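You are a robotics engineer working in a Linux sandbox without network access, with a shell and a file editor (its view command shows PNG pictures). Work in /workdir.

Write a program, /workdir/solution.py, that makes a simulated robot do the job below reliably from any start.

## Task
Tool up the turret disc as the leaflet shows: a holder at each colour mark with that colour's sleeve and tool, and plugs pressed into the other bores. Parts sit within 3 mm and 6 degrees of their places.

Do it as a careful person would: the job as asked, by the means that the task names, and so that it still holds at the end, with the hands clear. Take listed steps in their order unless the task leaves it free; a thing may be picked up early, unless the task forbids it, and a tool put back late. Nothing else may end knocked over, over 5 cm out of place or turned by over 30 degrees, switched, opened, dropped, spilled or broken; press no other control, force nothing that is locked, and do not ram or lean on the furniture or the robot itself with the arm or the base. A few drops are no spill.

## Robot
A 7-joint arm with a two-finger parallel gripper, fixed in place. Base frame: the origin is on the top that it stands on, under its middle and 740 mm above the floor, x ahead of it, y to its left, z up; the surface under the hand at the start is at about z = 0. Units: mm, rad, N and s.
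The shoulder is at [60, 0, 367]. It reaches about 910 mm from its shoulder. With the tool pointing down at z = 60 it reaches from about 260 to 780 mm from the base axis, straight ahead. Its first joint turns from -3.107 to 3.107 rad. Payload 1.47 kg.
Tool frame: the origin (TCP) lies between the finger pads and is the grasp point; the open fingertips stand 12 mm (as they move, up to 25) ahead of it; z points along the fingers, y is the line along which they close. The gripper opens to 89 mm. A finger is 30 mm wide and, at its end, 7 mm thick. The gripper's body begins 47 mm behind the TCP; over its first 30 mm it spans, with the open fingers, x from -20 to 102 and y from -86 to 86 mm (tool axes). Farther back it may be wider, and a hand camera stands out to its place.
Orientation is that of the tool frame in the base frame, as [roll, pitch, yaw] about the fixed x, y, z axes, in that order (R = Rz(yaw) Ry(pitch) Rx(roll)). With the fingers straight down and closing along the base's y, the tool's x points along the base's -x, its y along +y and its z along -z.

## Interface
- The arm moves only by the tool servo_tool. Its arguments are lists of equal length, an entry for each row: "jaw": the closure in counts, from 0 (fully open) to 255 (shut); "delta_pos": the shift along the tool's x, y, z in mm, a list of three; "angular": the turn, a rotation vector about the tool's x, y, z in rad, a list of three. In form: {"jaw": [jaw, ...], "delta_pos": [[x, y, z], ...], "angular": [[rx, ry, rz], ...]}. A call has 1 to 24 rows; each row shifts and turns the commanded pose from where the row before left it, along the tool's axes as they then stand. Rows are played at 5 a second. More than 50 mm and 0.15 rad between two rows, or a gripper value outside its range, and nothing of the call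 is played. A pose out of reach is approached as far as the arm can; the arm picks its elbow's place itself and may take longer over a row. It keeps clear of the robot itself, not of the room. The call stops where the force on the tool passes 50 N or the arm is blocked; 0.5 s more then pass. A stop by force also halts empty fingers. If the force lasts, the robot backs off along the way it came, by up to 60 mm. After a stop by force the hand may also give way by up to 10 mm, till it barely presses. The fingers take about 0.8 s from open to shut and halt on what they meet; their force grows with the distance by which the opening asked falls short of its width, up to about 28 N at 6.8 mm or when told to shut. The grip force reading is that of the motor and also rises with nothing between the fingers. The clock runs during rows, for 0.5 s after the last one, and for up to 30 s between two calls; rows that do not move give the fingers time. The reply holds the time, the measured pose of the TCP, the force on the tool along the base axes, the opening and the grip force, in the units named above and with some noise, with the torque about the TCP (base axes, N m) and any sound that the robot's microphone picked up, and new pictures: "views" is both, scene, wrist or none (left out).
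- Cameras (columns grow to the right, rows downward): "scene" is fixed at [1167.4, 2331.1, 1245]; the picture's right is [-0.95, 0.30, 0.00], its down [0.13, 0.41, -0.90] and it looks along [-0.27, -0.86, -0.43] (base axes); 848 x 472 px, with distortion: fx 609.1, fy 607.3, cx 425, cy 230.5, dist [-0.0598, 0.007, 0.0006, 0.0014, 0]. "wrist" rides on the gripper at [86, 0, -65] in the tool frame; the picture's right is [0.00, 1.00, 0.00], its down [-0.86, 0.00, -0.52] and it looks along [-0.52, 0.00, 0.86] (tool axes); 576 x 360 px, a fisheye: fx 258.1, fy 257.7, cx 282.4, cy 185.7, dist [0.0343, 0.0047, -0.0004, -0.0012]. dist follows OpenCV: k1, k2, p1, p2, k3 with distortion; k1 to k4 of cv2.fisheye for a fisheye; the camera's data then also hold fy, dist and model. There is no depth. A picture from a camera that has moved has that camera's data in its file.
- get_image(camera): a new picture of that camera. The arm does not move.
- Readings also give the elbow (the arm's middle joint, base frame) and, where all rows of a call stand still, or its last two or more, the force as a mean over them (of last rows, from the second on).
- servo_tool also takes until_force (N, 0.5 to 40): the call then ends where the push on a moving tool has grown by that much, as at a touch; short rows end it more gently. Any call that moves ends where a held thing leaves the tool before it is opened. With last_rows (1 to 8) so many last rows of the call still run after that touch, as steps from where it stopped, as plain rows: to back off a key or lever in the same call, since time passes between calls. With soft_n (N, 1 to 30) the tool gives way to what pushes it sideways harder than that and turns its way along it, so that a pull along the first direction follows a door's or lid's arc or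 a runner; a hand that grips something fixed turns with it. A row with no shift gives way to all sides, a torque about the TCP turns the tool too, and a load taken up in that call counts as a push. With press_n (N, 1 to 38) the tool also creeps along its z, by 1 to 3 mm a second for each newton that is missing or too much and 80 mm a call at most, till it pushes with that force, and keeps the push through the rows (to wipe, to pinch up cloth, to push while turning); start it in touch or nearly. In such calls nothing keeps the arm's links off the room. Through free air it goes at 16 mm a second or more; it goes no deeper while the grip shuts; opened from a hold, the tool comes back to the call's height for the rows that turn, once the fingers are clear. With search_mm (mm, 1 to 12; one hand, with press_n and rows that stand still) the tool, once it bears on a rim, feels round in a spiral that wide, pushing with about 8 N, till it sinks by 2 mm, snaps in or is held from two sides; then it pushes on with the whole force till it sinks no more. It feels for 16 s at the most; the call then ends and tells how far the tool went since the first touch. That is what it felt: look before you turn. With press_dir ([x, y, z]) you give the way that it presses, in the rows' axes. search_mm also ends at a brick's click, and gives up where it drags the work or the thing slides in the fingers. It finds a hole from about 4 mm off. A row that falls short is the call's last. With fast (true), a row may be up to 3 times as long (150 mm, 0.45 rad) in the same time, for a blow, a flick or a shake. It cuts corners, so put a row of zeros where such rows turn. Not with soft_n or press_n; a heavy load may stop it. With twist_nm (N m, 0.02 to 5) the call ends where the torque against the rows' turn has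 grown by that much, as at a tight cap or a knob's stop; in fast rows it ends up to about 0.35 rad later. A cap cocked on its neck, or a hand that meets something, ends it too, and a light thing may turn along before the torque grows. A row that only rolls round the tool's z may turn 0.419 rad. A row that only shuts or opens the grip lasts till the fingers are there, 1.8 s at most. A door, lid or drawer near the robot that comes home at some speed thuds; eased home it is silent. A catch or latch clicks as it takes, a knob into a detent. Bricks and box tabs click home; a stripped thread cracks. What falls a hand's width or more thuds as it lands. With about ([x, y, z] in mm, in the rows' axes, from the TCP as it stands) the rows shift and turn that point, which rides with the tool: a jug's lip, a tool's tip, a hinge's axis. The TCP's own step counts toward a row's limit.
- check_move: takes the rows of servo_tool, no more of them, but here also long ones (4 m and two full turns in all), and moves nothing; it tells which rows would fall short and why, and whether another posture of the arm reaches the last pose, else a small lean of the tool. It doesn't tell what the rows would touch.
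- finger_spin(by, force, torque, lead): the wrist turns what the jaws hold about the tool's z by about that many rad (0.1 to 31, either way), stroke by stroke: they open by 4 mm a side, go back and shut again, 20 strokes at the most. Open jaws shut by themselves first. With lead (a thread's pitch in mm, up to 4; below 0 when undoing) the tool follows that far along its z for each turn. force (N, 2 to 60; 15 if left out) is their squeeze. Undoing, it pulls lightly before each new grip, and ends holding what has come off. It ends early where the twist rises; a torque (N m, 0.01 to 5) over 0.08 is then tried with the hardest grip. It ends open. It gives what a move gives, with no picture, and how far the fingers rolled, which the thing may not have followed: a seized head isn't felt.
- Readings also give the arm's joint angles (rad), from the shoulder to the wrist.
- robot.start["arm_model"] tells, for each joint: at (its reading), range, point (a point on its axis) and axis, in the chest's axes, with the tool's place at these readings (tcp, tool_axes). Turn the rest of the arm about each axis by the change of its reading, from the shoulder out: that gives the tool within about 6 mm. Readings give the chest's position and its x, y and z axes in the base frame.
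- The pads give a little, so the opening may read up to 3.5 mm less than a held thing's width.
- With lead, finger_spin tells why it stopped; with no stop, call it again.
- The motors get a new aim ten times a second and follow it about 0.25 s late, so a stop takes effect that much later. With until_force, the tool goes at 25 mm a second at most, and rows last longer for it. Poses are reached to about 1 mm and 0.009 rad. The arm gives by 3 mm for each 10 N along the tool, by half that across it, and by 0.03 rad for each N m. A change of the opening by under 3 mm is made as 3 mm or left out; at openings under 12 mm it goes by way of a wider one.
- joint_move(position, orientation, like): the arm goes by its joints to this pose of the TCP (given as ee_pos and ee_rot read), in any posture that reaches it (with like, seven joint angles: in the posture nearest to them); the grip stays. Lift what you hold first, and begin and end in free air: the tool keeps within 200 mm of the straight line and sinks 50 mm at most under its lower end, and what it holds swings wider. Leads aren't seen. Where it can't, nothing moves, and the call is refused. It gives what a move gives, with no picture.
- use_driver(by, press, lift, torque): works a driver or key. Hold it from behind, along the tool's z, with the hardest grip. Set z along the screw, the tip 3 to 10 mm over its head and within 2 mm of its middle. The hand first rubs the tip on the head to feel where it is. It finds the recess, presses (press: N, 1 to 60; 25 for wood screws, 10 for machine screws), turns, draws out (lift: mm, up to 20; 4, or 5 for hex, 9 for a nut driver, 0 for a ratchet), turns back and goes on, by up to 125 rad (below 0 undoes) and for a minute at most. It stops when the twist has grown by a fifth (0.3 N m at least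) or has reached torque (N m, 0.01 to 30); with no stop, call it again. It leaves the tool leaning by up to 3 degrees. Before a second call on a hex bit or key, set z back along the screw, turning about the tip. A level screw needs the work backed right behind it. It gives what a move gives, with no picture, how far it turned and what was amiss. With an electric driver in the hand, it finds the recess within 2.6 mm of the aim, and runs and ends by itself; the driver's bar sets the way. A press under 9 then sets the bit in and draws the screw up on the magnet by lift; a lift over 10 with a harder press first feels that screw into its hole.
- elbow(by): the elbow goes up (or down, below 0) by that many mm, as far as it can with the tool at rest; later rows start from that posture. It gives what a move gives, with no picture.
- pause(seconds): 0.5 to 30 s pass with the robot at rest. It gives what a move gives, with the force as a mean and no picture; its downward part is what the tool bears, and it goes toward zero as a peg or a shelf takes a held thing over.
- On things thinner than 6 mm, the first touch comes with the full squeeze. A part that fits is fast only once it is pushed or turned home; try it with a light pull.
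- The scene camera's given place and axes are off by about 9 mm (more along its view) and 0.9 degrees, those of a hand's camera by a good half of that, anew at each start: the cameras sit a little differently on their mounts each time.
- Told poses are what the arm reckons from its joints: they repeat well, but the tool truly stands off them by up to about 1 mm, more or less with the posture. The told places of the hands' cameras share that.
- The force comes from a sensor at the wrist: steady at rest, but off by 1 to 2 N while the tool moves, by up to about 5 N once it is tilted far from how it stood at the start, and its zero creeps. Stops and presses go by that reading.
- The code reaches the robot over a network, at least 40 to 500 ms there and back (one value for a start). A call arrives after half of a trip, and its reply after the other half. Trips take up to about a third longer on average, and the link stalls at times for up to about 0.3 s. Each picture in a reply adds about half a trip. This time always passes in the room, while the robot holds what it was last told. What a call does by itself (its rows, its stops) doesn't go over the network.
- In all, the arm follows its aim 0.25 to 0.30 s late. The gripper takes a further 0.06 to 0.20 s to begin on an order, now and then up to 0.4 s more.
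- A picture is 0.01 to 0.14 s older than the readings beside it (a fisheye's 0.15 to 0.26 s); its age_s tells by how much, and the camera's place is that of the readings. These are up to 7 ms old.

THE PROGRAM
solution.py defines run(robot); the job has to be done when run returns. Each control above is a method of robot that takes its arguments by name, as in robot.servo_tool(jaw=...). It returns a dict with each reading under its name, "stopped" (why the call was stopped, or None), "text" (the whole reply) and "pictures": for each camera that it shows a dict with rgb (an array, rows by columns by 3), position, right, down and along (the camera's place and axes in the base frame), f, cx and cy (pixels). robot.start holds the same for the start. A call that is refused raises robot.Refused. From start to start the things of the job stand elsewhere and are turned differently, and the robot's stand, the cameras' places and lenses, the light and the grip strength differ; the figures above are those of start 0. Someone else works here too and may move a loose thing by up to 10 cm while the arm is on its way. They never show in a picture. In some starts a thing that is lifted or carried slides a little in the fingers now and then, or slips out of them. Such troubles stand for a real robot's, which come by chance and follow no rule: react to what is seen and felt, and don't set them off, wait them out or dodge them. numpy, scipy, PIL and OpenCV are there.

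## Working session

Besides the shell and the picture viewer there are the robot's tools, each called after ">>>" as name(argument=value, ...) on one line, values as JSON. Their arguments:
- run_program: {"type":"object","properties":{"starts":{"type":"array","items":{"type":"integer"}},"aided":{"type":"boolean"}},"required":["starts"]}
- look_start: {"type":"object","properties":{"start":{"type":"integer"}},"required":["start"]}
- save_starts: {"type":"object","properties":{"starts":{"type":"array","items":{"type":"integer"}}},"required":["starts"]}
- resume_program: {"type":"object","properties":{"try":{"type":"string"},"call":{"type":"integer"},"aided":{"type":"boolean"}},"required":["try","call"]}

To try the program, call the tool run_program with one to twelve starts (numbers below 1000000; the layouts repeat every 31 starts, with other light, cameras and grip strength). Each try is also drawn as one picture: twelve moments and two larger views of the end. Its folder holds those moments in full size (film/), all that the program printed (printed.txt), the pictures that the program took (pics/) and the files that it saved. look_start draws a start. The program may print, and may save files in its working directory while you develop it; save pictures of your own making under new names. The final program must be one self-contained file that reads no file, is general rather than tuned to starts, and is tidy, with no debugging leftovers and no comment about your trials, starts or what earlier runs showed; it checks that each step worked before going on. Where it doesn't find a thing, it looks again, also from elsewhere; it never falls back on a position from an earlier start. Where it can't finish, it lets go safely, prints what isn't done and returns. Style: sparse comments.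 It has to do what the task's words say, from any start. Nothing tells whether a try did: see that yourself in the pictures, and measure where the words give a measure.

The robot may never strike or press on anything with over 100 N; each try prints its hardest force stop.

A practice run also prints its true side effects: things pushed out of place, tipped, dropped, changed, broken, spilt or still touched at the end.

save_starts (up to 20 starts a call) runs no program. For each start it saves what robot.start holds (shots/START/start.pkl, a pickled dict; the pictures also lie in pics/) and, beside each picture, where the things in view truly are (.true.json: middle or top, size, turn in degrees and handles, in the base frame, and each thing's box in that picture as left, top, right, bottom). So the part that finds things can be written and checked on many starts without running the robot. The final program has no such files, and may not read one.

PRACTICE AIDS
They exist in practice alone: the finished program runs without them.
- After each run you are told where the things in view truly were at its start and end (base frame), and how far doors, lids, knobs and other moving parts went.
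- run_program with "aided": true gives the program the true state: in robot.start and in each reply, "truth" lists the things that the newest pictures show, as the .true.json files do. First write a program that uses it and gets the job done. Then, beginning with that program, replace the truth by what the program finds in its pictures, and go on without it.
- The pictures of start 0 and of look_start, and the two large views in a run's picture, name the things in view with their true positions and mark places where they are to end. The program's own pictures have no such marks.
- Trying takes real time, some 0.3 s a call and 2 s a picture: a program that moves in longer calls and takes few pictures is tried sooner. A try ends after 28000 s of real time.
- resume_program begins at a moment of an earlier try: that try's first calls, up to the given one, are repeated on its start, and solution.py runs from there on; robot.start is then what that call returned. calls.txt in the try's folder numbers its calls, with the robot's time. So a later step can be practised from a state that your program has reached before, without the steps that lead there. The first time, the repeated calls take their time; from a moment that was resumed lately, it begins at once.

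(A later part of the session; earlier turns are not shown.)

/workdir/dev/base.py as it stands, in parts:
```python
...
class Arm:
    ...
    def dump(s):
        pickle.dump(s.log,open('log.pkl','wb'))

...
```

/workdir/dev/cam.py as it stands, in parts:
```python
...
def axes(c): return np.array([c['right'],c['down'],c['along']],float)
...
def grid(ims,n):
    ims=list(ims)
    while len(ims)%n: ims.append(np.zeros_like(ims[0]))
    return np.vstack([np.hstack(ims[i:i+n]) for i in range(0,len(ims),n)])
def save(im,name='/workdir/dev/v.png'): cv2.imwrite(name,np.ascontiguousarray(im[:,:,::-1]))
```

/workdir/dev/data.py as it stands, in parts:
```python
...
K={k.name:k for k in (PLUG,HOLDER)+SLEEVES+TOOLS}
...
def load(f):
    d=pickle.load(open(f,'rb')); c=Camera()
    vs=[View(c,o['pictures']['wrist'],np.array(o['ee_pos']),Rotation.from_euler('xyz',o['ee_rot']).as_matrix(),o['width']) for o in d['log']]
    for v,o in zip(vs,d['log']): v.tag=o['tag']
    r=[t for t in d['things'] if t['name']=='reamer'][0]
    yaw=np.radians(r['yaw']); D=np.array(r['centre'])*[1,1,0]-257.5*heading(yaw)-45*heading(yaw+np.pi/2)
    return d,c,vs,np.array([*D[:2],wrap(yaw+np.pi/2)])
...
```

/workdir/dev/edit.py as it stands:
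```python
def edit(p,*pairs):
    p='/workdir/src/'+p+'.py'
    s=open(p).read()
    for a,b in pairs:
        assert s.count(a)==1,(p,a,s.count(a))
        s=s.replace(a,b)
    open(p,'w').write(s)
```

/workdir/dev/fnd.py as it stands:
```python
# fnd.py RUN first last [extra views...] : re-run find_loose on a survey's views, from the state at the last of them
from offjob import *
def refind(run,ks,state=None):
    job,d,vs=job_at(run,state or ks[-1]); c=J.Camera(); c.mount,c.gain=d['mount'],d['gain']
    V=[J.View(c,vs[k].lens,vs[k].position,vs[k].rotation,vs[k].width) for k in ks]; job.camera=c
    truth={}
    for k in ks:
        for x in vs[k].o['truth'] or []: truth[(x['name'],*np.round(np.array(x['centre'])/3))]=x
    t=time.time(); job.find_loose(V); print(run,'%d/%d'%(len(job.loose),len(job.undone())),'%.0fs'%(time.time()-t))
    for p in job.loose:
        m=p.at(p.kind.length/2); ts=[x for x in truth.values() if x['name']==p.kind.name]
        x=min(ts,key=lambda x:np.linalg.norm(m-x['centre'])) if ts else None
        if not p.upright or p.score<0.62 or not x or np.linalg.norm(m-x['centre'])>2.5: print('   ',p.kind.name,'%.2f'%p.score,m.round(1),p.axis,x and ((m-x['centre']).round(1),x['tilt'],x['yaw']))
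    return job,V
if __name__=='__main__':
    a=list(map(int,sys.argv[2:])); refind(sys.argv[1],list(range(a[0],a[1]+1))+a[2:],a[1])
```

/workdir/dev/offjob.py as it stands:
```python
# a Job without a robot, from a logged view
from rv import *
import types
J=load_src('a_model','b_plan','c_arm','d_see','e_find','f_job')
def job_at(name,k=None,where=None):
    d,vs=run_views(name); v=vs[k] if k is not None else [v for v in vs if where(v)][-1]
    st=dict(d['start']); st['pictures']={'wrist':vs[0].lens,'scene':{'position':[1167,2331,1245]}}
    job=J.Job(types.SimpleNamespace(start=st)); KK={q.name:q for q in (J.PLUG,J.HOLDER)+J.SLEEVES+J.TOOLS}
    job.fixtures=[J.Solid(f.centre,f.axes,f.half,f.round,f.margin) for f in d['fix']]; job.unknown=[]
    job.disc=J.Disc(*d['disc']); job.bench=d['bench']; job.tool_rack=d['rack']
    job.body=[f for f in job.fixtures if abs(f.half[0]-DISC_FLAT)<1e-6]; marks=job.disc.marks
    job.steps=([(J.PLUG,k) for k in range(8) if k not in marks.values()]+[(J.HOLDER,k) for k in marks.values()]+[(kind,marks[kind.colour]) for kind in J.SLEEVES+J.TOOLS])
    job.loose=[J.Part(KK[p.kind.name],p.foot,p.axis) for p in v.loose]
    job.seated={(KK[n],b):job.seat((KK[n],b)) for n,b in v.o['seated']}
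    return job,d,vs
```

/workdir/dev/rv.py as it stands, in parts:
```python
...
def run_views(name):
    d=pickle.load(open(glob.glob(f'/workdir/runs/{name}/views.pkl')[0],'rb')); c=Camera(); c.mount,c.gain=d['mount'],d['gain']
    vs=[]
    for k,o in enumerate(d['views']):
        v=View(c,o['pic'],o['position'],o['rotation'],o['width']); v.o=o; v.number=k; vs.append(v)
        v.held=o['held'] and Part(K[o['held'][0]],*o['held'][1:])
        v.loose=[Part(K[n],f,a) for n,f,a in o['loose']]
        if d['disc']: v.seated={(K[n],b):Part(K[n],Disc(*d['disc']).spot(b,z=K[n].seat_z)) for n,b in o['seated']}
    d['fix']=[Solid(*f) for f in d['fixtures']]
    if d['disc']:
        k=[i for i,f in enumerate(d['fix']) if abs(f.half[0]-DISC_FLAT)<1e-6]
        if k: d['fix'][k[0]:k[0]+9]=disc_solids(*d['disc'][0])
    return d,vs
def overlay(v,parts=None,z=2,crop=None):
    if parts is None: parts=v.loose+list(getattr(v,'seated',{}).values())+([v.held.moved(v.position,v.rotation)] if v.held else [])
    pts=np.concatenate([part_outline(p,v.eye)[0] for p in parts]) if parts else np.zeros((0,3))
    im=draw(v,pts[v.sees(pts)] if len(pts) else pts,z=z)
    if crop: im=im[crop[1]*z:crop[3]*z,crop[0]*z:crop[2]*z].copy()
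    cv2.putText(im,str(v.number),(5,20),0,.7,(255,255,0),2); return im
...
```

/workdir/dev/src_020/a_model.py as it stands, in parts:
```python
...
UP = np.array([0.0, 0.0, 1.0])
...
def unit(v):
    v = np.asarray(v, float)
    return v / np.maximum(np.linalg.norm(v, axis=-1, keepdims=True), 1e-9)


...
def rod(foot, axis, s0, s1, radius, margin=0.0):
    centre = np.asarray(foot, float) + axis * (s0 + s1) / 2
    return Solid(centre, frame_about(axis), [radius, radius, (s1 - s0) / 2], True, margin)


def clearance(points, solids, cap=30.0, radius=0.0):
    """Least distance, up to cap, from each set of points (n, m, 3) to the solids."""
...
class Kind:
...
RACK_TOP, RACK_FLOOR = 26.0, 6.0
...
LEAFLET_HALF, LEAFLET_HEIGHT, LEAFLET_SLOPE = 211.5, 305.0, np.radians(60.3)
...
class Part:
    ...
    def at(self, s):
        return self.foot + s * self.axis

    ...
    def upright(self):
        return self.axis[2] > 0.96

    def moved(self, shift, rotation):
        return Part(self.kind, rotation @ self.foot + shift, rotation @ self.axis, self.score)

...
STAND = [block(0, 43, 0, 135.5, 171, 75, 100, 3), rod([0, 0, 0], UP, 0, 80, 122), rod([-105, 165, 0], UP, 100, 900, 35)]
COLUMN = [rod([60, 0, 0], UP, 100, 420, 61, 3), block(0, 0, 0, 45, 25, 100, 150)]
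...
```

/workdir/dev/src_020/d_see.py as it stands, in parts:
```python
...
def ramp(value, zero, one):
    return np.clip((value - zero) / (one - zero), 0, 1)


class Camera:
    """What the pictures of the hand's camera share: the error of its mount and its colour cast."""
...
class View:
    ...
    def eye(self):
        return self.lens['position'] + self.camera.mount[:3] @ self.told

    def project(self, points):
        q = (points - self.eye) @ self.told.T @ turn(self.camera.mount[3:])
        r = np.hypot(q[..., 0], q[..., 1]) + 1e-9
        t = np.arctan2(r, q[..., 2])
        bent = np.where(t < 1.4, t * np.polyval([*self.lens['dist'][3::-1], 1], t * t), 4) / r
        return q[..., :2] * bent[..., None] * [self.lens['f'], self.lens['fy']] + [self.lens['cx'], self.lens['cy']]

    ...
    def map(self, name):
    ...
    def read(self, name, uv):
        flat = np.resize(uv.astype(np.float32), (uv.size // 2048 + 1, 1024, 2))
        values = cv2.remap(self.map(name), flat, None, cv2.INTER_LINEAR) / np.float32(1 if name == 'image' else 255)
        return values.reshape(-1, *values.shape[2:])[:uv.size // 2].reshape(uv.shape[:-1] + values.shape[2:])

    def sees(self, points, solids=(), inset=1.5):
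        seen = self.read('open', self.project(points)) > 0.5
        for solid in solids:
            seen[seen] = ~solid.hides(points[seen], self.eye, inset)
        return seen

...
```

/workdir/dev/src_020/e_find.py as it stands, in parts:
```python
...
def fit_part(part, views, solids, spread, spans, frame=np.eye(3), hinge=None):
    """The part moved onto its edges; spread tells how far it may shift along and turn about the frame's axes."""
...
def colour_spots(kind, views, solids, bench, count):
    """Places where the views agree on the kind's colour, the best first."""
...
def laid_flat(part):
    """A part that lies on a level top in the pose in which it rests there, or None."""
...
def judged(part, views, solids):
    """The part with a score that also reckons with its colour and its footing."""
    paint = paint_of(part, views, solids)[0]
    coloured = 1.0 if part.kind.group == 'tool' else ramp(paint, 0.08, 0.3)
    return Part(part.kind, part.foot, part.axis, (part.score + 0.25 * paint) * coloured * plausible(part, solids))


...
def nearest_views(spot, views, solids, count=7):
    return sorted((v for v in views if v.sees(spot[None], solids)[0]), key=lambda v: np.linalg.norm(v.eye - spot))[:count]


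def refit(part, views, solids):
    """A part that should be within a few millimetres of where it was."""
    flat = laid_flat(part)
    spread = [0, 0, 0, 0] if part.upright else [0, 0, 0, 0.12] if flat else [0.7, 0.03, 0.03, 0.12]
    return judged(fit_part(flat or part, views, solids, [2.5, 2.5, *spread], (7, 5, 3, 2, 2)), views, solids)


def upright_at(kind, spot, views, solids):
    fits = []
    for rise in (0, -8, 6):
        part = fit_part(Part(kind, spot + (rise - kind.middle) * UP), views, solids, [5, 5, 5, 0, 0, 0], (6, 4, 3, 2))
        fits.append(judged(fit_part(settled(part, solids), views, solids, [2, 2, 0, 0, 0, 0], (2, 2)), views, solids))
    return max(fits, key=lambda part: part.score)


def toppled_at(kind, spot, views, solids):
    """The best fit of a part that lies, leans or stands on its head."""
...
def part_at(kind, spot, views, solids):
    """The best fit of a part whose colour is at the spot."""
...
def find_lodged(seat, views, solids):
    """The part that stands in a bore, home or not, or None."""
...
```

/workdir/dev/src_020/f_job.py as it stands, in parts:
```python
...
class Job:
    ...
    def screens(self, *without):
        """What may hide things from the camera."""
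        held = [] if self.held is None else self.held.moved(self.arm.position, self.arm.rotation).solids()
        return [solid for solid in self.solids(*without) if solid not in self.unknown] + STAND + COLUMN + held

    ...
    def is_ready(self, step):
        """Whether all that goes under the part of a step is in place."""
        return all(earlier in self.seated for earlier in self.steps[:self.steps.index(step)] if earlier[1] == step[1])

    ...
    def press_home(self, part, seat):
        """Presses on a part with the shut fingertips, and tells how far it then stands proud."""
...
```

```bash
cd /workdir/dev; cat > pl.py <<'E'
from offjob import *
def both(run,a,b,name,extra=()):
    job,d,vs=job_at(run,b); c=J.Camera(); c.mount,c.gain=d['mount'],d['gain']
    V=[J.View(c,vs[k].lens,vs[k].position,vs[k].rotation,vs[k].width) for k in range(a,b+1)]
    T={}
    for k in range(a,b+1):
        for x in vs[k].o['truth'] or []:
            if x['name']==name: T[tuple(np.round(np.array(x['centre'])/15))]=x
    kind={q.name:q for q in (J.PLUG,J.HOLDER)+J.SLEEVES+J.TOOLS}[name]
    job.loose=[p for p in job.loose if p.kind!=kind]; sol=job.screens()
    for spot in J.colour_spots(kind,V,sol,job.bench,6):
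        x=min(T.values(),key=lambda x:np.linalg.norm(spot-x['centre'])); e=np.linalg.norm(spot-x['centre'])
        if e>kind.length*.6+10: continue
        near=J.nearest_views(spot,V,sol); t=time.time()
        u=J.upright_at(kind,spot,near,sol); p=J.toppled_at(kind,spot,near,sol)
        print(run,b,x['centre'],x['tilt'],x['yaw'],'spot',spot-x['centre'],'| up %.2f'%u.score,'| top %.2f'%p.score,p.at(kind.length/2)-x['centre'],p.axis,'%.0fs'%(time.time()-t),flush=True)
if __name__=='__main__':
    for a in (('020_start171',41,55),('020_start171',67,81),('020_start171',67,91),('020_start178',22,36),('020_start178',79,93),('020_start178',111,125),('020_start183',32,46)): both(*a,'blanking plug')
E
OMP_NUM_THREADS=1 python3 pl.py
```

```text
020_start171 55 [402.0, -122.0, 14.0] 90 -95.0 spot [-1.06  0.25 -1.33] | up 0.73 | top 0.93 [0.23 0.04 0.  ] [-1.    0.08  0.  ] 5s
020_start171 55 [198.0, -320.0, 66.0] 0 -34.0 spot [ 1.59 -0.3  16.87] | up 0.59 | top 0.00 [-0.14  0.28  0.11] [ 0.01 -0.    1.  ] 5s
020_start171 55 [198.0, -216.0, 66.0] 0 5.0 spot [ 2.4  -2.64 19.07] | up 0.61 | top 0.55 [ 0.39  1.12 10.48] [-0.08 -0.13  0.99] 5s
020_start171 55 [302.0, -216.0, 66.0] 0 138.0 spot [ 0.84 -1.44 18.16] | up 0.58 | top 0.50 [ 2.67 -2.01 19.21] [-0.19  0.27 -0.95] 5s
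020_start171 81 [306.0, -325.0, 76.0] 92 -135.0 spot [-0.66  2.03  2.03] | up 0.71 | top 0.73 [-1.95  2.35 -6.74] [0.17 0.05 0.98] 5s
020_start171 81 [198.0, -320.0, 66.0] 0 -34.0 spot [ 1.32 -0.31 17.05] | up 0.55 | top 0.00 [-0.02  0.06  0.  ] [-0.    0.01  1.  ] 5s
020_start171 81 [198.0, -216.0, 66.0] 0 5.0 spot [ 2.26 -2.7  19.11] | up 0.61 | top 0.55 [ 0.32  1.04 10.34] [-0.06 -0.12  0.99] 5s
020_start171 81 [302.0, -216.0, 66.0] 0 138.0 spot [ 0.61 -1.46 18.21] | up 0.56 | top 0.50 [ 2.62 -2.01 19.86] [-0.18  0.26 -0.95] 5s
020_start171 91 [306.0, -325.0, 76.0] 92 -135.0 spot [-0.74  1.98  1.39] | up 0.53 | top 0.62 [-1.67  1.94 -4.33] [0.23 0.08 0.97] 5s
020_start171 91 [198.0, -320.0, 66.0] 0 -34.0 spot [ 1.38 -0.58 16.99] | up 0.53 | top 0.56 [-0.29  0.21 10.77] [ 0.11 -0.02  0.99] 4s
020_start171 91 [198.0, -216.0, 66.0] 0 5.0 spot [ 2.01 -2.91 17.46] | up 0.53 | top 0.48 [-0.4   0.86  9.9 ] [ 0.22 -0.03  0.97] 4s
020_start178 36 [240.0, -500.0, 14.0] 90 -57.0 spot [-0.78  0.97  0.19] | up 0.73 | top 0.95 [-1.86  0.28  0.  ] [0.84 0.54 0.  ] 4s
020_start178 36 [377.0, -558.0, 12.0] 0 114.0 spot [-2.77 -0.33  2.37] | up 0.94 | top 0.97 [-2.55 -0.05  0.84] [-0.05  0.04  1.  ] 4s
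020_start178 36 [456.0, -468.0, 12.0] 0 38.0 spot [-1.97 -0.68  2.89] | up 1.00 | top 1.02 [-2.01 -0.72  0.3 ] [-0.04  0.05  1.  ] 4s
020_start178 36 [245.0, -274.0, 12.0] 0 -102.0 spot [-1.41  0.07  3.74] | up 0.94 | top 0.96 [-1.25  0.16  0.18] [-0.02 -0.03  1.  ] 4s
020_start178 93 [383.0, -274.0, 12.0] 180 -106.0 spot [-2.69 -0.17 -1.57] | up 0.65 | top 0.94 [-2.83 -0.49  0.01] [ 0.01  0.03 -1.  ] 4s
020_start178 93 [184.0, -502.0, 16.0] 102 -149.0 spot [-1.37 -4.35 -2.1 ] | up 0.81 | top 0.91 [-2.64 -2.74 -0.43] [0.37 0.32 0.87] 4s
020_start178 93 [93.0, -328.0, 66.0] 0 108.0 spot [-0.86 -2.38 19.24] | up 0.55 | top 0.00 [-0.8   1.04 -0.48] [-0.   -0.03  1.  ] 5s
020_start178 93 [19.0, -402.0, 66.0] 0 -142.0 spot [-0.43  0.3  16.75] | up 0.61 | top 0.64 [-0.79  1.08  9.32] [-0.1  -0.12  0.99] 5s
020_start178 93 [184.0, -502.0, 16.0] 102 -149.0 spot [-2.19  1.84 16.76] | up 0.78 | top 0.75 [-0.84 -1.98  2.78] [-0.32  0.13 -0.94] 5s
020_start178 93 [383.0, -274.0, 12.0] 180 -106.0 spot [-4.48 -1.24 21.48] | up 0.00 | top 0.00 [-4.48 -1.24 33.48] [0. 0. 1.] 0s
020_start178 125 [383.0, -274.0, 12.0] 180 -106.0 spot [-2.58 -0.06 -1.51] | up 0.64 | top 0.96 [-2.73 -0.36  0.38] [ 0.02  0.03 -1.  ] 5s
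020_start178 125 [167.0, -396.0, 76.0] 93 178.0 spot [-1.82 -1.42  3.14] | up 0.68 | top 0.62 [-1.25 -2.09  2.89] [ 0.03 -0.04 -1.  ] 5s
020_start178 125 [93.0, -328.0, 66.0] 0 108.0 spot [-0.72 -2.32 19.24] | up 0.56 | top 0.00 [-0.73  1.22 -0.71] [-0.01 -0.04  1.  ] 5s
020_start178 125 [383.0, -274.0, 12.0] 180 -106.0 spot [-4.34 -1.48 21.48] | up 0.00 | top 0.00 [-4.34 -1.48 33.48] [0. 0. 1.] 0s
020_start183 46 [253.0, 540.0, 38.0] 90 125.0 spot [-1.96 -0.86  0.45] | up 0.62 | top 0.90 [ 0.61 -1.07  2.  ] [-0.82 -0.57  0.  ] 5s
020_start183 46 [320.0, 198.0, 66.0] 0 57.0 spot [ 0.34  1.17 16.87] | up 0.59 | top 0.59 [ 0.   -1.29 10.63] [0.13 0.08 0.99] 5s
020_start183 46 [216.0, 302.0, 66.0] 0 -173.0 spot [ 1.19 -0.31 17.05] | up 0.59 | top 0.59 [-0.49 -0.43 10.27] [ 0.18 -0.01  0.98] 5s
020_start183 46 [216.0, 198.0, 66.0] 0 119.0 spot [ 4.03  2.34 21.29] | up 0.59 | top 0.42 [ 3.42 -0.79 22.66] [-0.47  0.88  0.08] 5s
020_start183 46 [253.0, 540.0, 38.0] 90 125.0 spot [-3.52 -8.59 20.28] | up 0.61 | top 0.00 [-3.52 -8.59 32.28] [0. 0. 1.] 0s
```

```bash
cd /workdir/dev; python3 - <<'E'
from edit import edit
edit('a_model',
("""    bore: float
    mouth_z: float
    seat_z: float
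""","""    bore: float
    mouth_z: float
    seat_z: float
    sure: float         # a fit to the pictures with this score is beyond doubt
"""),
("(28, 38), (28, 38), bore, 102, 74)","(28, 38), (28, 38), bore, 102, 74, 0.8)"),
("""    band = mouth_z - 68 + 2 * (colour == 'white')
    return Kind(name, 'tool', colour, ((0, length, radius),), (band, band + 16), (46, length - 5), 0, mouth_z, 72)""",
"""    band = 36.7 if colour == 'white' else 44
    return Kind(name, 'tool', colour, ((0, length, radius),), (band, band + 16), (46, length - 5), 0, mouth_z, 72, 0.55)"""),
("(12, 24), 0, 66, 54)","(12, 24), 0, 66, 54, 0.9)"),
("(38, 70), 11, 66, 30)","(38, 70), 11, 66, 30, 0.72)"),
("RACK_TOP, RACK_FLOOR = 26.0, 6.0","RACK_TOP, RACK_FLOOR = 24.0, 6.0"))
edit('d_see',
("return ramp(np.abs(warm - 0.1), 0.25, 0.15) * ramp(light, -1.0, -0.6)","return ramp(np.abs(warm + 0.02), 0.16, 0.09) * ramp(light, -1.0, 0.3)"))
edit('e_find',("    if pointed and kind.colour != 'white':","    if pointed:"))
E
cat > lod2.py <<'E'
from offjob import *
R=[]
for name in sys.argv[1:]:
    job,d,vs=job_at(name,0)
    KK={q.name:q for q in (J.PLUG,J.HOLDER)+J.SLEEVES+J.TOOLS}; c=J.Camera(); c.mount,c.gain=d['mount'],d['gain']
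    for v0 in vs:
        if v0.held is not None or np.hypot(*(v0.eye-[*job.disc.pose[:2],0])[:2])>330 or v0.eye[2]>520: continue
        seated={(KK[n],b):job.seat((KK[n],b)) for n,b in v0.o['seated']}
        if len(seated)<8: continue
        v=J.View(c,v0.lens,v0.position,v0.rotation,v0.width)
        for step in job.steps[11:]:
            job.seated={s:p for s,p in seated.items() if s!=step}; job.loose=[]
            if not job.is_ready(step): continue
            seat=job.seat(step); kind=seat.kind; sc=job.screens()
            there=any(x['name']==kind.name and np.linalg.norm(x['centre']-seat.at(kind.length/2))<6 for x in v0.o['truth'] or [])
            mouth=seat.at(kind.mouth_z-72+1); e=v.eye-mouth; th=np.degrees(np.arccos(e[2]/np.linalg.norm(e)))
            if not v.sees(mouth[None],sc)[0]: continue
            if not there and step in seated and kind.name!='spot drill': continue
            uv=v.project(mouth[None]); light=np.log(v.read('image',uv).max()+.03); col=v.read(kind.colour,uv)[0]
            fits=[J.judged(J.fit_part(seat.moved(r*UP,np.eye(3)),[v],sc,[0.4,0.4,3,0.01,0.01,0],(5,3,2)),[v],sc) for r in (0,6)]
            up=J.fit_part(seat,[v],sc+[J.rod(seat.foot,UP,0,kind.painted[0]+6,kind.radius+2)],[.6,.6,0,.01,.01,0],(3,2)).score
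            R.append((name,v0.number,kind.name,there,th,np.linalg.norm(e),light,col,max(f.score for f in fits),fits[0].foot[2]-72,up))
pickle.dump(R,open('lod2_%s.pkl'%sys.argv[1],'wb'))
E
export OMP_NUM_THREADS=1; (python3 lod2.py 019_start133 019_start134 019_start138 019_start142 019_start143 019_start146 019_start148 020_start166 & python3 lod2.py 018_start109 018_start93 018_start77 018_start114 018_start32 018_start35 018_start38 020_start185 020_start158; wait) 2>&1 | tail
cat > lod3.py <<'E'
import pickle,glob,numpy as np
np.set_printoptions(suppress=True,precision=2,linewidth=200)
R=sum((pickle.load(open(f,'rb')) for f in glob.glob('lod2_*.pkl')),[])
for k in sorted({r[2] for r in R}):
  for lo,hi in ((0,15),(15,25),(25,45),(45,90)):
    for there in (True,False):
        A=np.array([r[4:] for r in R if r[2]==k and r[3]==there and lo<=r[4]<hi and r[5]<330])
        if len(A): print('%-11s'%k,lo,'yes' if there else 'no ','%3d'%len(A),*[n+str(np.percentile(A[:,j],[0,10,90,100])) for n,j in (('light',2),('col',3),('score',4),('up',6))])
E
python3 lod3.py
```

```text
core drill  0 yes  31 light[-0.82 -0.46  0.51  0.71] col[0.   0.   0.98 1.  ] score[0.04 0.05 0.64 0.65] up[0.   0.   0.63 0.65]
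core drill  0 no   36 light[-1.11 -0.95 -0.6  -0.56] col[0.   0.   0.26 0.29] score[-0.09 -0.06  0.34  0.42] up[0.   0.03 0.31 0.44]
core drill  15 yes  24 light[-0.75 -0.68 -0.34 -0.16] col[0.   0.   0.05 0.36] score[0.54 0.55 0.68 0.75] up[0.51 0.53 0.65 0.66]
core drill  15 no   13 light[-2.82 -2.76 -1.67 -1.06] col[0. 0. 0. 0.] score[0.13 0.13 0.22 0.23] up[0.08 0.09 0.13 0.13]
core drill  25 yes  88 light[-0.46 -0.26  0.1   0.27] col[0.   0.01 0.76 0.88] score[0.52 0.61 0.76 0.84] up[0.49 0.54 0.68 0.75]
core drill  25 no   86 light[-2.98 -2.85 -2.53 -2.24] col[0. 0. 0. 0.] score[0.07 0.11 0.22 0.25] up[0.02 0.04 0.18 0.22]
core drill  45 yes   2 light[-0.81 -0.77 -0.51 -0.47] col[0.14 0.16 0.36 0.39] score[0.69 0.69 0.74 0.75] up[0.49 0.49 0.54 0.54]
core drill  45 no   18 light[-3.01 -2.91 -2.35 -0.69] col[0.   0.   0.   0.19] score[0.05 0.1  0.19 0.34] up[0.   0.   0.12 0.19]
reamer      0 yes  30 light[-0.81 -0.72 -0.13  0.15] col[0. 0. 1. 1.] score[0.02 0.16 0.39 0.52] up[0.05 0.15 0.38 0.49]
reamer      0 no   14 light[-2.75 -2.6  -2.06 -2.02] col[0. 0. 0. 0.] score[0.25 0.33 0.43 0.47] up[0.19 0.23 0.38 0.44]
reamer      15 yes  11 light[-0.72 -0.68 -0.35 -0.33] col[1. 1. 1. 1.] score[0.45 0.56 0.62 0.63] up[0.56 0.57 0.71 0.72]
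reamer      15 no    1 light[-2.11 -2.11 -2.11 -2.11] col[0. 0. 0. 0.] score[0.14 0.14 0.14 0.14] up[0.03 0.03 0.03 0.03]
reamer      25 yes  95 light[-0.83 -0.74 -0.31 -0.18] col[1. 1. 1. 1.] score[0.38 0.48 0.65 0.74] up[0.45 0.49 0.69 0.74]
reamer      25 no   51 light[-2.19 -1.98 -1.06 -0.94] col[0. 0. 1. 1.] score[0.12 0.15 0.32 0.39] up[0.01 0.02 0.22 0.31]
reamer      45 yes  32 light[-0.96 -0.75 -0.52 -0.41] col[0.61 0.91 1.   1.  ] score[0.19 0.6  0.88 0.94] up[0.   0.19 0.77 0.82]
reamer      45 no   70 light[-2.   -1.34 -0.15  0.11] col[0.   0.76 1.   1.  ] score[0.   0.13 0.34 0.53] up[0.   0.   0.22 0.44]
spot drill  0 yes  28 light[-0.82 -0.69 -0.13 -0.02] col[0.   0.   0.01 1.  ] score[-0.15  0.01  0.36  0.39] up[0.01 0.15 0.44 0.48]
spot drill  0 no   19 light[-2.24 -2.22 -1.53 -1.36] col[0. 0. 0. 0.] score[0.16 0.3  0.47 0.5 ] up[0.09 0.15 0.41 0.46]
spot drill  15 yes  13 light[-0.08 -0.04  0.13  0.17] col[1. 1. 1. 1.] score[0.47 0.48 0.59 0.6 ] up[0.46 0.47 0.57 0.6 ]
spot drill  15 no    4 light[-1.58 -1.53 -0.88 -0.77] col[0.   0.   0.58 0.77] score[0.26 0.27 0.4  0.44] up[0.02 0.04 0.13 0.14]
spot drill  25 yes  87 light[-0.32 -0.2   0.05  0.07] col[1. 1. 1. 1.] score[0.37 0.46 0.63 0.67] up[0.39 0.49 0.66 0.68]
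spot drill  25 no   43 light[-0.74 -0.67 -0.28 -0.25] col[0.8  0.98 1.   1.  ] score[0.18 0.2  0.42 0.49] up[0.   0.03 0.21 0.34]
spot drill  45 yes   1 light[-0.36 -0.36 -0.36 -0.36] col[0.7 0.7 0.7 0.7] score[0.98 0.98 0.98 0.98] up[0.68 0.68 0.68 0.68]
spot drill  45 no   13 light[-0.62 -0.51  0.1   0.15] col[1. 1. 1. 1.] score[0.16 0.28 0.47 0.52] up[0.   0.   0.4  0.43]
twist drill 0 yes  31 light[-1.4  -1.28 -0.91 -0.75] col[0. 0. 0. 0.] score[-0.06  0.08  0.46  0.53] up[0.   0.02 0.5  0.6 ]
twist drill 0 no   15 light[-1.47 -0.79 -0.56 -0.53] col[0. 0. 0. 0.] score[0.37 0.46 0.61 0.67] up[0.26 0.27 0.53 0.57]
twist drill 15 yes  17 light[-0.99 -0.53 -0.25 -0.17] col[0.91 1.   1.   1.  ] score[0.46 0.48 0.65 0.68] up[0.45 0.51 0.64 0.67]
twist drill 25 yes 109 light[-0.57 -0.47 -0.16 -0.02] col[1. 1. 1. 1.] score[0.46 0.52 0.66 0.7 ] up[0.45 0.49 0.63 0.69]
twist drill 25 no   37 light[-1.28 -1.1  -0.74 -0.62] col[0.38 0.77 1.   1.  ] score[0.06 0.15 0.29 0.31] up[0.02 0.04 0.1  0.11]
twist drill 45 yes  17 light[-1.78 -0.62 -0.33 -0.31] col[0.   0.32 1.   1.  ] score[0.41 0.58 0.83 0.94] up[0.   0.   0.68 0.77]
twist drill 45 no   51 light[-1.01 -0.91 -0.39  0.21] col[0.69 1.   1.   1.  ] score[0.06 0.09 0.28 0.43] up[0.   0.01 0.08 0.22]
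```

```bash
cd /workdir/dev; python3 - <<'E'
from edit import edit
edit('e_find',
("clearance(free[None], solids)[0] > -4","clearance(free[None], solids)[0] > -5.5"),
("""    for keep, size, spans in ((16, 0.05, (5,)), (5, 0.1, (5, 3)), (1, 0.1, (3, 2, 2))):
        fits = [fit_part(part, views[:4 if keep > 9 else 7], solids, [4, 4, 3, size, size, size], spans) for part in parts]
        fits = sorted(fits, key=lambda part: -part.score)[:60]
        parts = sorted((judged(fit, views[:5], solids) for fit in fits), key=lambda part: -part.score)[:keep]
    if parts and laid_flat(parts[0]):
        return refit(parts[0], views, solids)
    return parts[0] if parts else Part(kind, spot)
""","""    parts = best_fits(best_fits(parts, views[:4], solids, 16, 0.05, (5,)), views, solids, 5, 0.1, (5, 3))
    if parts and kind.group == 'tool':
        slid = [Part(kind, parts[0].at(s) - kind.middle * way, way) for way in (parts[0].axis, -parts[0].axis)
                for s in np.arange(-20, kind.length + 20, 5)]
        parts += best_fits(slid, views, solids, 3, 0.03, (5, 3))
    parts = best_fits(parts, views, solids, 1, 0.1, (3, 2, 2))
    if parts and laid_flat(parts[0]):
        return refit(parts[0], views, solids)
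    return parts[0] if parts else Part(kind, spot)
"""),
("""def toppled_at(kind, spot, views, solids):
""","""def best_fits(guesses, views, solids, count, sway, spans):
    fits = [fit_part(guess, views, solids, [4, 4, 3, sway, sway, sway], spans) for guess in guesses]
    fits = sorted(fits, key=lambda part: -part.score)[:60]
    return sorted((judged(fit, views[:5], solids) for fit in fits), key=lambda part: -part.score)[:count]


def toppled_at(kind, spot, views, solids):
"""),
("    if upright.score > 0.72:","    if upright.score > max(kind.sure, 0.72):"),
("""def in_sight(spot, eye, solids):
""","""def stands_out(part, views, solids):
    \"\"\"Whether views from aside show the upper end of a tool, which an empty bore resembles from above.\"\"\"
    if part.kind.group != 'tool':
        return True
    aside = [view for view in views if unit(view.eye - part.head)[2] < 0.95]
    stub = rod(part.foot, part.axis, 0, part.kind.painted[0] + 6, part.kind.radius + 2)
    return fit_part(part, aside, solids + [stub], [0.6, 0.6, 0, 0.01, 0.01, 0], (3, 2)).score > 0.33


def in_sight(spot, eye, solids):
"""),
("""            choices[-1].append(refit(guess, nearest_views(guess.head, views, others), others))
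    return [tool for tool in max(choices, key=lambda tools: sum(tool.score for tool in tools)) if tool.score > 0.4]
""","""            near = nearest_views(guess.head, views, others)
            tool = refit(guess, near, others)
            if tool.score > 0.4 and stands_out(tool, near, others):
                choices[-1].append(tool)
    return max(choices, key=lambda tools: sum(tool.score for tool in tools))
"""),
("""    enough = 0.3 if kind.group != 'tool' or kind.colour == 'white' else 0.44
    return best if best.score > enough and np.hypot(*(best.head - seat.head)[:2]) < 3 else None
""","""    centred = np.hypot(*(best.head - seat.head)[:2]) < 3
    return best if best.score > 0.3 and centred and stands_out(best, views, solids) else None
"""))
edit('f_job',
("if part.score > 0.62]","if part.score > part.kind.sure - 0.1]"),
("""                self.loose += filter(None, [find_lodged(seat, nearest_views(seat.head, views, screens), screens)])
""","""                part = find_lodged(seat, nearest_views(seat.head, views, screens), screens)
                if part and part.score > part.kind.sure - 0.2:
                    self.loose.append(part)
"""),
("if part.score < (0.4 if part.kind.group == 'tool' else 0.6) or not part.upright]","if part.score < part.kind.sure - 0.12 or not part.upright]"),
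("""            if len(near) > 1 and (seen.score < 0.25 or np.linalg.norm(seen.foot - part.foot) > 4):
""","""            there = seen.score > 0.25 and np.linalg.norm(seen.foot - part.foot) < 4 and stands_out(seen, near, screens)
            if len(near) > 1 and not there:
"""),
("""            if seen.score < 0.28 or np.linalg.norm""","""            needed = part.kind.sure - 0.27 if self.setbacks < 2 else 0.28
            if seen.score < needed or np.linalg.norm"""),
("self.tries, self.setbacks = Counter(), 0","self.tries, self.presses, self.setbacks = Counter(), Counter(), 0"),
("""            self.loose.append(part)
            proud = self.press_home(part, seat)
""","""            self.loose.append(part)
            self.presses[step] += 1
            proud = self.press_home(part, seat)
"""),
("if part.kind == seat.kind and in_bore:","if part.kind == seat.kind and in_bore and self.presses[step] < 2:"),
("""                self.tries[step] += 1
""","""                self.tries[step] += 1
                self.presses[step] = 0
"""))
E
cat > fc.py <<'E'
# fc.py i n : re-run the finder on every n-th case, from i ; or fc.py RUN:first:last ...
from fnd import *
if ':' in sys.argv[1]: C=[(a.split(':')[0],*map(int,a.split(':')[1:])) for a in sys.argv[1:]]
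else: C=[c for c in pickle.load(open('cases.pkl','rb')) if c[0]>='018' and c[1]>0][int(sys.argv[1])::int(sys.argv[2])]
for run,a,b in C:
    b=min(b,a+24); print(a,b,end=' '); refind(run,list(range(a,b+1))); sys.stdout.flush()
E
grep -n "RACK_TOP\|26" offjob.py rv.py | head; python3 - <<'E'
import re
s=open('/workdir/dev/rv.py').read()
if 'old rack' not in s:
    s=s.replace("    return d,vs","""    for f in d['fix']:  # old rack height
        if f.half[2]==13 and f.half[0] in (80,110): f.half[2]=f.centre[2]=12
    return d,vs""")
    open('/workdir/dev/rv.py','w').write(s)
E
export OMP_NUM_THREADS=1; (timeout 570 python3 fc.py 020_start158:156:170 020_start182:77:91 020_start184:221:235 020_start166:163:177 020_start171:67:91 > o1.txt 2>&1 & timeout 570 python3 fc.py 020_start183:112:126 020_start185:181:195 020_start178:79:102 020_start178:111:139 020_start171:41:55 > o2.txt 2>&1; wait); cat o1.txt o2.txt
```

```text
156 170 020_start158 4/4 23s
    core drill 0.81 [ -32.6 -240.7   34. ] [ 0.99 -0.11  0.  ] (array([-0.6,  0.3,  0. ]), 90, 84.0)
77 91 020_start182 4/4 48s
    core drill 0.73 [  31.  -285.1   34. ] [ 0.56 -0.83  0.  ] (array([ 0. , -1.1,  0. ]), 90, 34.0)
221 235 020_start184 4/4 38s
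    core drill 0.56 [ 397.9 -529.9   32.6] [0.07 0.85 0.52] (array([ 143.9, -273.9,  -46.4]), 90, -131.0)
163 177 020_start166 1/1 15s
    spot drill 0.68 [355.5 -41.7   8. ] [ 0.44 -0.88 -0.16] (array([-5.5, 15.3,  3. ]), 90, -142.0)
67 91 020_start171 12/12 27s
    blanking plug 1.01 [ 306.7 -324.    75.3] [-0.72  0.7  -0.04] (array([ 0.7,  1. , -0.7]), 92, -135.0)
    red sleeve 0.86 [ 117.4 -315.7   11.5] [ 0.29 -0.95  0.1 ] (array([ 0.4,  0.3, -0.5]), 84, -166.0)
112 126 020_start183 4/4 35s
    core drill 0.72 [ 334.3 -132.    34. ] [0.59 0.81 0.  ] (array([-0.7, -1. ,  0. ]), 89, 145.0)
181 195 020_start185 4/4 20s
    core drill 0.83 [-179.  -382.3   10. ] [0.98 0.21 0.  ] (array([-1. , -1.3,  0. ]), 90, 102.0)
79 102 020_start178 13/13 34s
    tool holder 0.81 [ 294.5 -622.2   42. ] [0. 0. 1.] (array([-2.5,  0.8,  0. ]), 0, 135.0)
    core drill 0.62 [-198.9 -174.2   61. ] [0. 0. 1.] (array([-0.9, -0.2,  0. ]), 0, 135.0)
    blanking plug 0.94 [ 381.  -274.2   11.1] [-0.02  0.03 -1.  ] (array([-2. , -0.2, -0.9]), 180, -106.0)
    blanking plug 0.91 [ 181.5 -502.    17.6] [ 0.65 -0.73 -0.19] (array([-2.5,  0. ,  1.6]), 102, -149.0)
    red sleeve 0.81 [   4.5 -304.    16. ] [ 0.7  -0.61  0.37] (array([-1.5,  0. ,  0. ]), 67, 39.0)
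111 135 020_start178 13/13 34s
    core drill 0.61 [-199.1 -174.6   61. ] [0. 0. 1.] (array([-1.1, -0.6,  0. ]), 0, 135.0)
    blanking plug 0.94 [ 381.  -274.3   11.1] [ 0.    0.06 -1.  ] (array([-2. , -0.3, -0.9]), 180, -106.0)
    blanking plug 0.92 [ 166.1 -395.9   75.2] [ 0.01 -1.   -0.02] (array([-0.9,  0.1, -0.8]), 93, 178.0)
    red sleeve 0.83 [   4.3 -303.9   15.8] [ 0.7  -0.61  0.37] (array([-1.7,  0.1, -0.2]), 67, 39.0)
41 55 020_start171 12/12 22s
    blanking plug 0.93 [ 402.2 -122.    14. ] [-1.    0.08  0.  ] (array([0.2, 0. , 0. ]), 90, -95.0)
    red sleeve 0.88 [ 117.4 -315.8   11.5] [ 0.31 -0.94  0.1 ] (array([ 0.4,  0.2, -0.5]), 84, -166.0)
```

```bash
cd /workdir/dev; cat > sp.py <<'E'
from offjob import *
run,a,b,name=sys.argv[1],int(sys.argv[2]),int(sys.argv[3]),sys.argv[4]
job,d,vs=job_at(run,b); c=J.Camera(); c.mount,c.gain=d['mount'],d['gain']
V=[J.View(c,vs[k].lens,vs[k].position,vs[k].rotation,vs[k].width) for k in range(a,b+1)]
T=[x for k in range(a,b+1) for x in vs[k].o['truth'] or [] if x['name']==name][0]; print(T['centre'])
kind={q.name:q for q in (J.PLUG,J.HOLDER)+J.SLEEVES+J.TOOLS}[name]
job.loose=[p for p in job.loose if p.kind!=kind]; sol=job.screens()
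for n,spot in enumerate(J.colour_spots(kind,V,sol,job.bench,12)):
    p=J.part_at(kind,spot,V,sol) if n<8 or np.linalg.norm(spot-T['centre'])<60 else None
    print(spot,'%.0f'%np.linalg.norm(spot-T['centre']),p and ('%.2f'%p.score,p.at(kind.length/2),p.axis),flush=True)
E
export OMP_NUM_THREADS=1; python3 sp.py 020_start184 221 235 "core drill" > o1.txt & python3 sp.py 020_start181 164 178 "twist drill" > /dev/null 2>&1 & wait; cat o1.txt
```

```text
[254.0, -256.0, 79.0]
[ 327.8  -229.94   73.91] 78 ('0.21', array([ 320.26, -230.22,   87.76]), array([0., 0., 1.]))
[ 396.98 -522.98   31.39] 307 ('0.56', array([ 397.87, -529.93,   32.63]), array([0.07, 0.85, 0.52]))
[ 393.7  -542.51   18.26] 324 ('0.72', array([ 396.7 , -496.42,   10.  ]), array([-0.03, -1.  ,  0.  ]))
[ 391.83 -548.73    8.55] 331 ('0.69', array([ 395.99, -515.47,    8.99]), array([ 0.02,  1.  , -0.07]))
[ 395.38 -524.39   20.35] 309 ('0.75', array([ 396.88, -491.67,   10.  ]), array([-0.03, -1.  ,  0.  ]))
[ 169.15 -232.89   73.96] 88 ('0.27', array([ 175.36, -235.31,   76.79]), array([ 0.97, -0.23,  0.08]))
[ 394.44 -514.16    9.02] 302 ('0.73', array([ 396.75, -494.77,   10.  ]), array([-0.03, -1.  ,  0.  ]))
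[ 399.1  -507.63   42.47] 293 ('0.50', array([ 398.09, -512.24,   29.99]), array([-0.01,  0.88, -0.47]))
[ 164.53 -302.57   72.96] 101 None
[ 398.08 -494.55   20.64] 285 None
[ 292.95 -188.46   73.69] 78 None
[ 298.61 -409.68   47.55] 163 None
```

```bash
cd /workdir/dev; python3 - <<'E'
from rv import *
d,vs=run_views('020_start184')
p=Part(K['core drill'],np.array([398.5,-440,10.]),np.array([-0.03,-1,0.]))
near=nearest_views(p.head,vs[221:236],d['fix']+STAND+COLUMN,4)
cam.save(cam.grid([overlay(v,[p],z=1) for v in near+vs[233:235]],3))
E
```

```text
(no output)
```

View /workdir/dev/v.png

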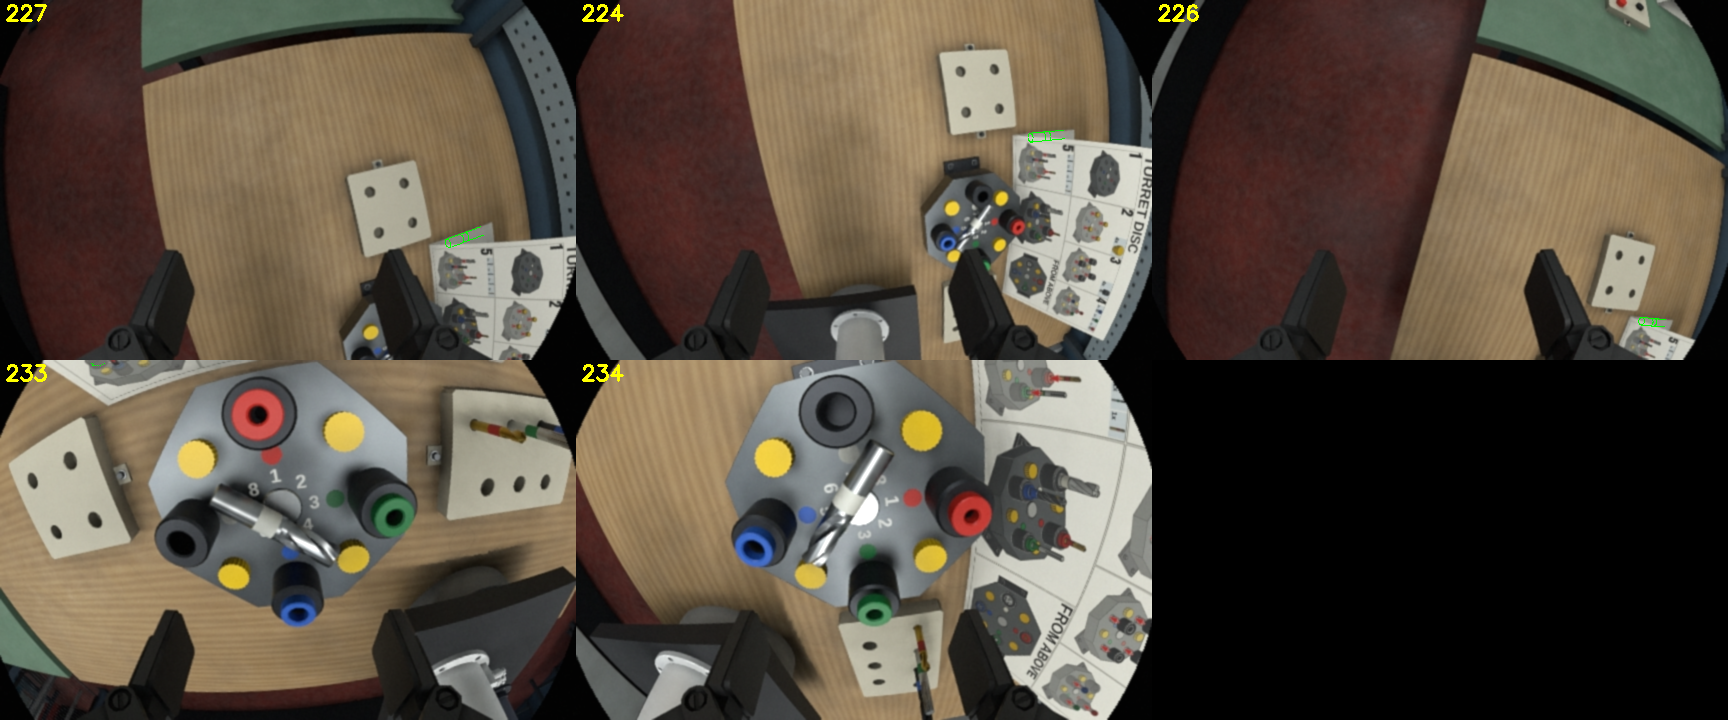

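```bash
cd /workdir/dev; python3 - <<'E'
from rv import *
ims=[]
for run in ('020_start184','020_start166','019_start137'):
    d,vs=run_views(run)
    face=[f for f in d['fix'] if abs(f.half[0]-LEAFLET_HALF)<1e-6][0]
    edge=face.centre-face.axes@[0,LEAFLET_HEIGHT/2,-3]; ac=face.axes[:,0]; back=np.cross(UP,ac)
    for side in (-1,1):
        c=edge+side*200*ac+90*back
        near=sorted([v for v in vs if v.sees(c[None],[face]+STAND+COLUMN)[0]],key=lambda v:-((v.eye-c)@ac*side)/np.linalg.norm(v.eye-c)**2)
        if not near: continue
        v=near[0]; u=np.arange(-40,260,.6); w=np.arange(100,280,.6)
        P=edge+u[None,:,None]*back+side*w[:,None,None]*ac
        im=np.clip(v.read('image',v.project(P))*120,0,255).astype(np.uint8).copy()
        for x in range(0,250,50): cv2.line(im,(int((x+40)/.6),270),(int((x+40)/.6),300),(0,255,0),1)
        for y in (160,211.5): cv2.line(im,(0,int((y-100)/.6)),(30,int((y-100)/.6)),(0,255,0),1)
        ims.append(im)
cam.save(cam.grid(ims,3))
E
```

```text
(no output)
```

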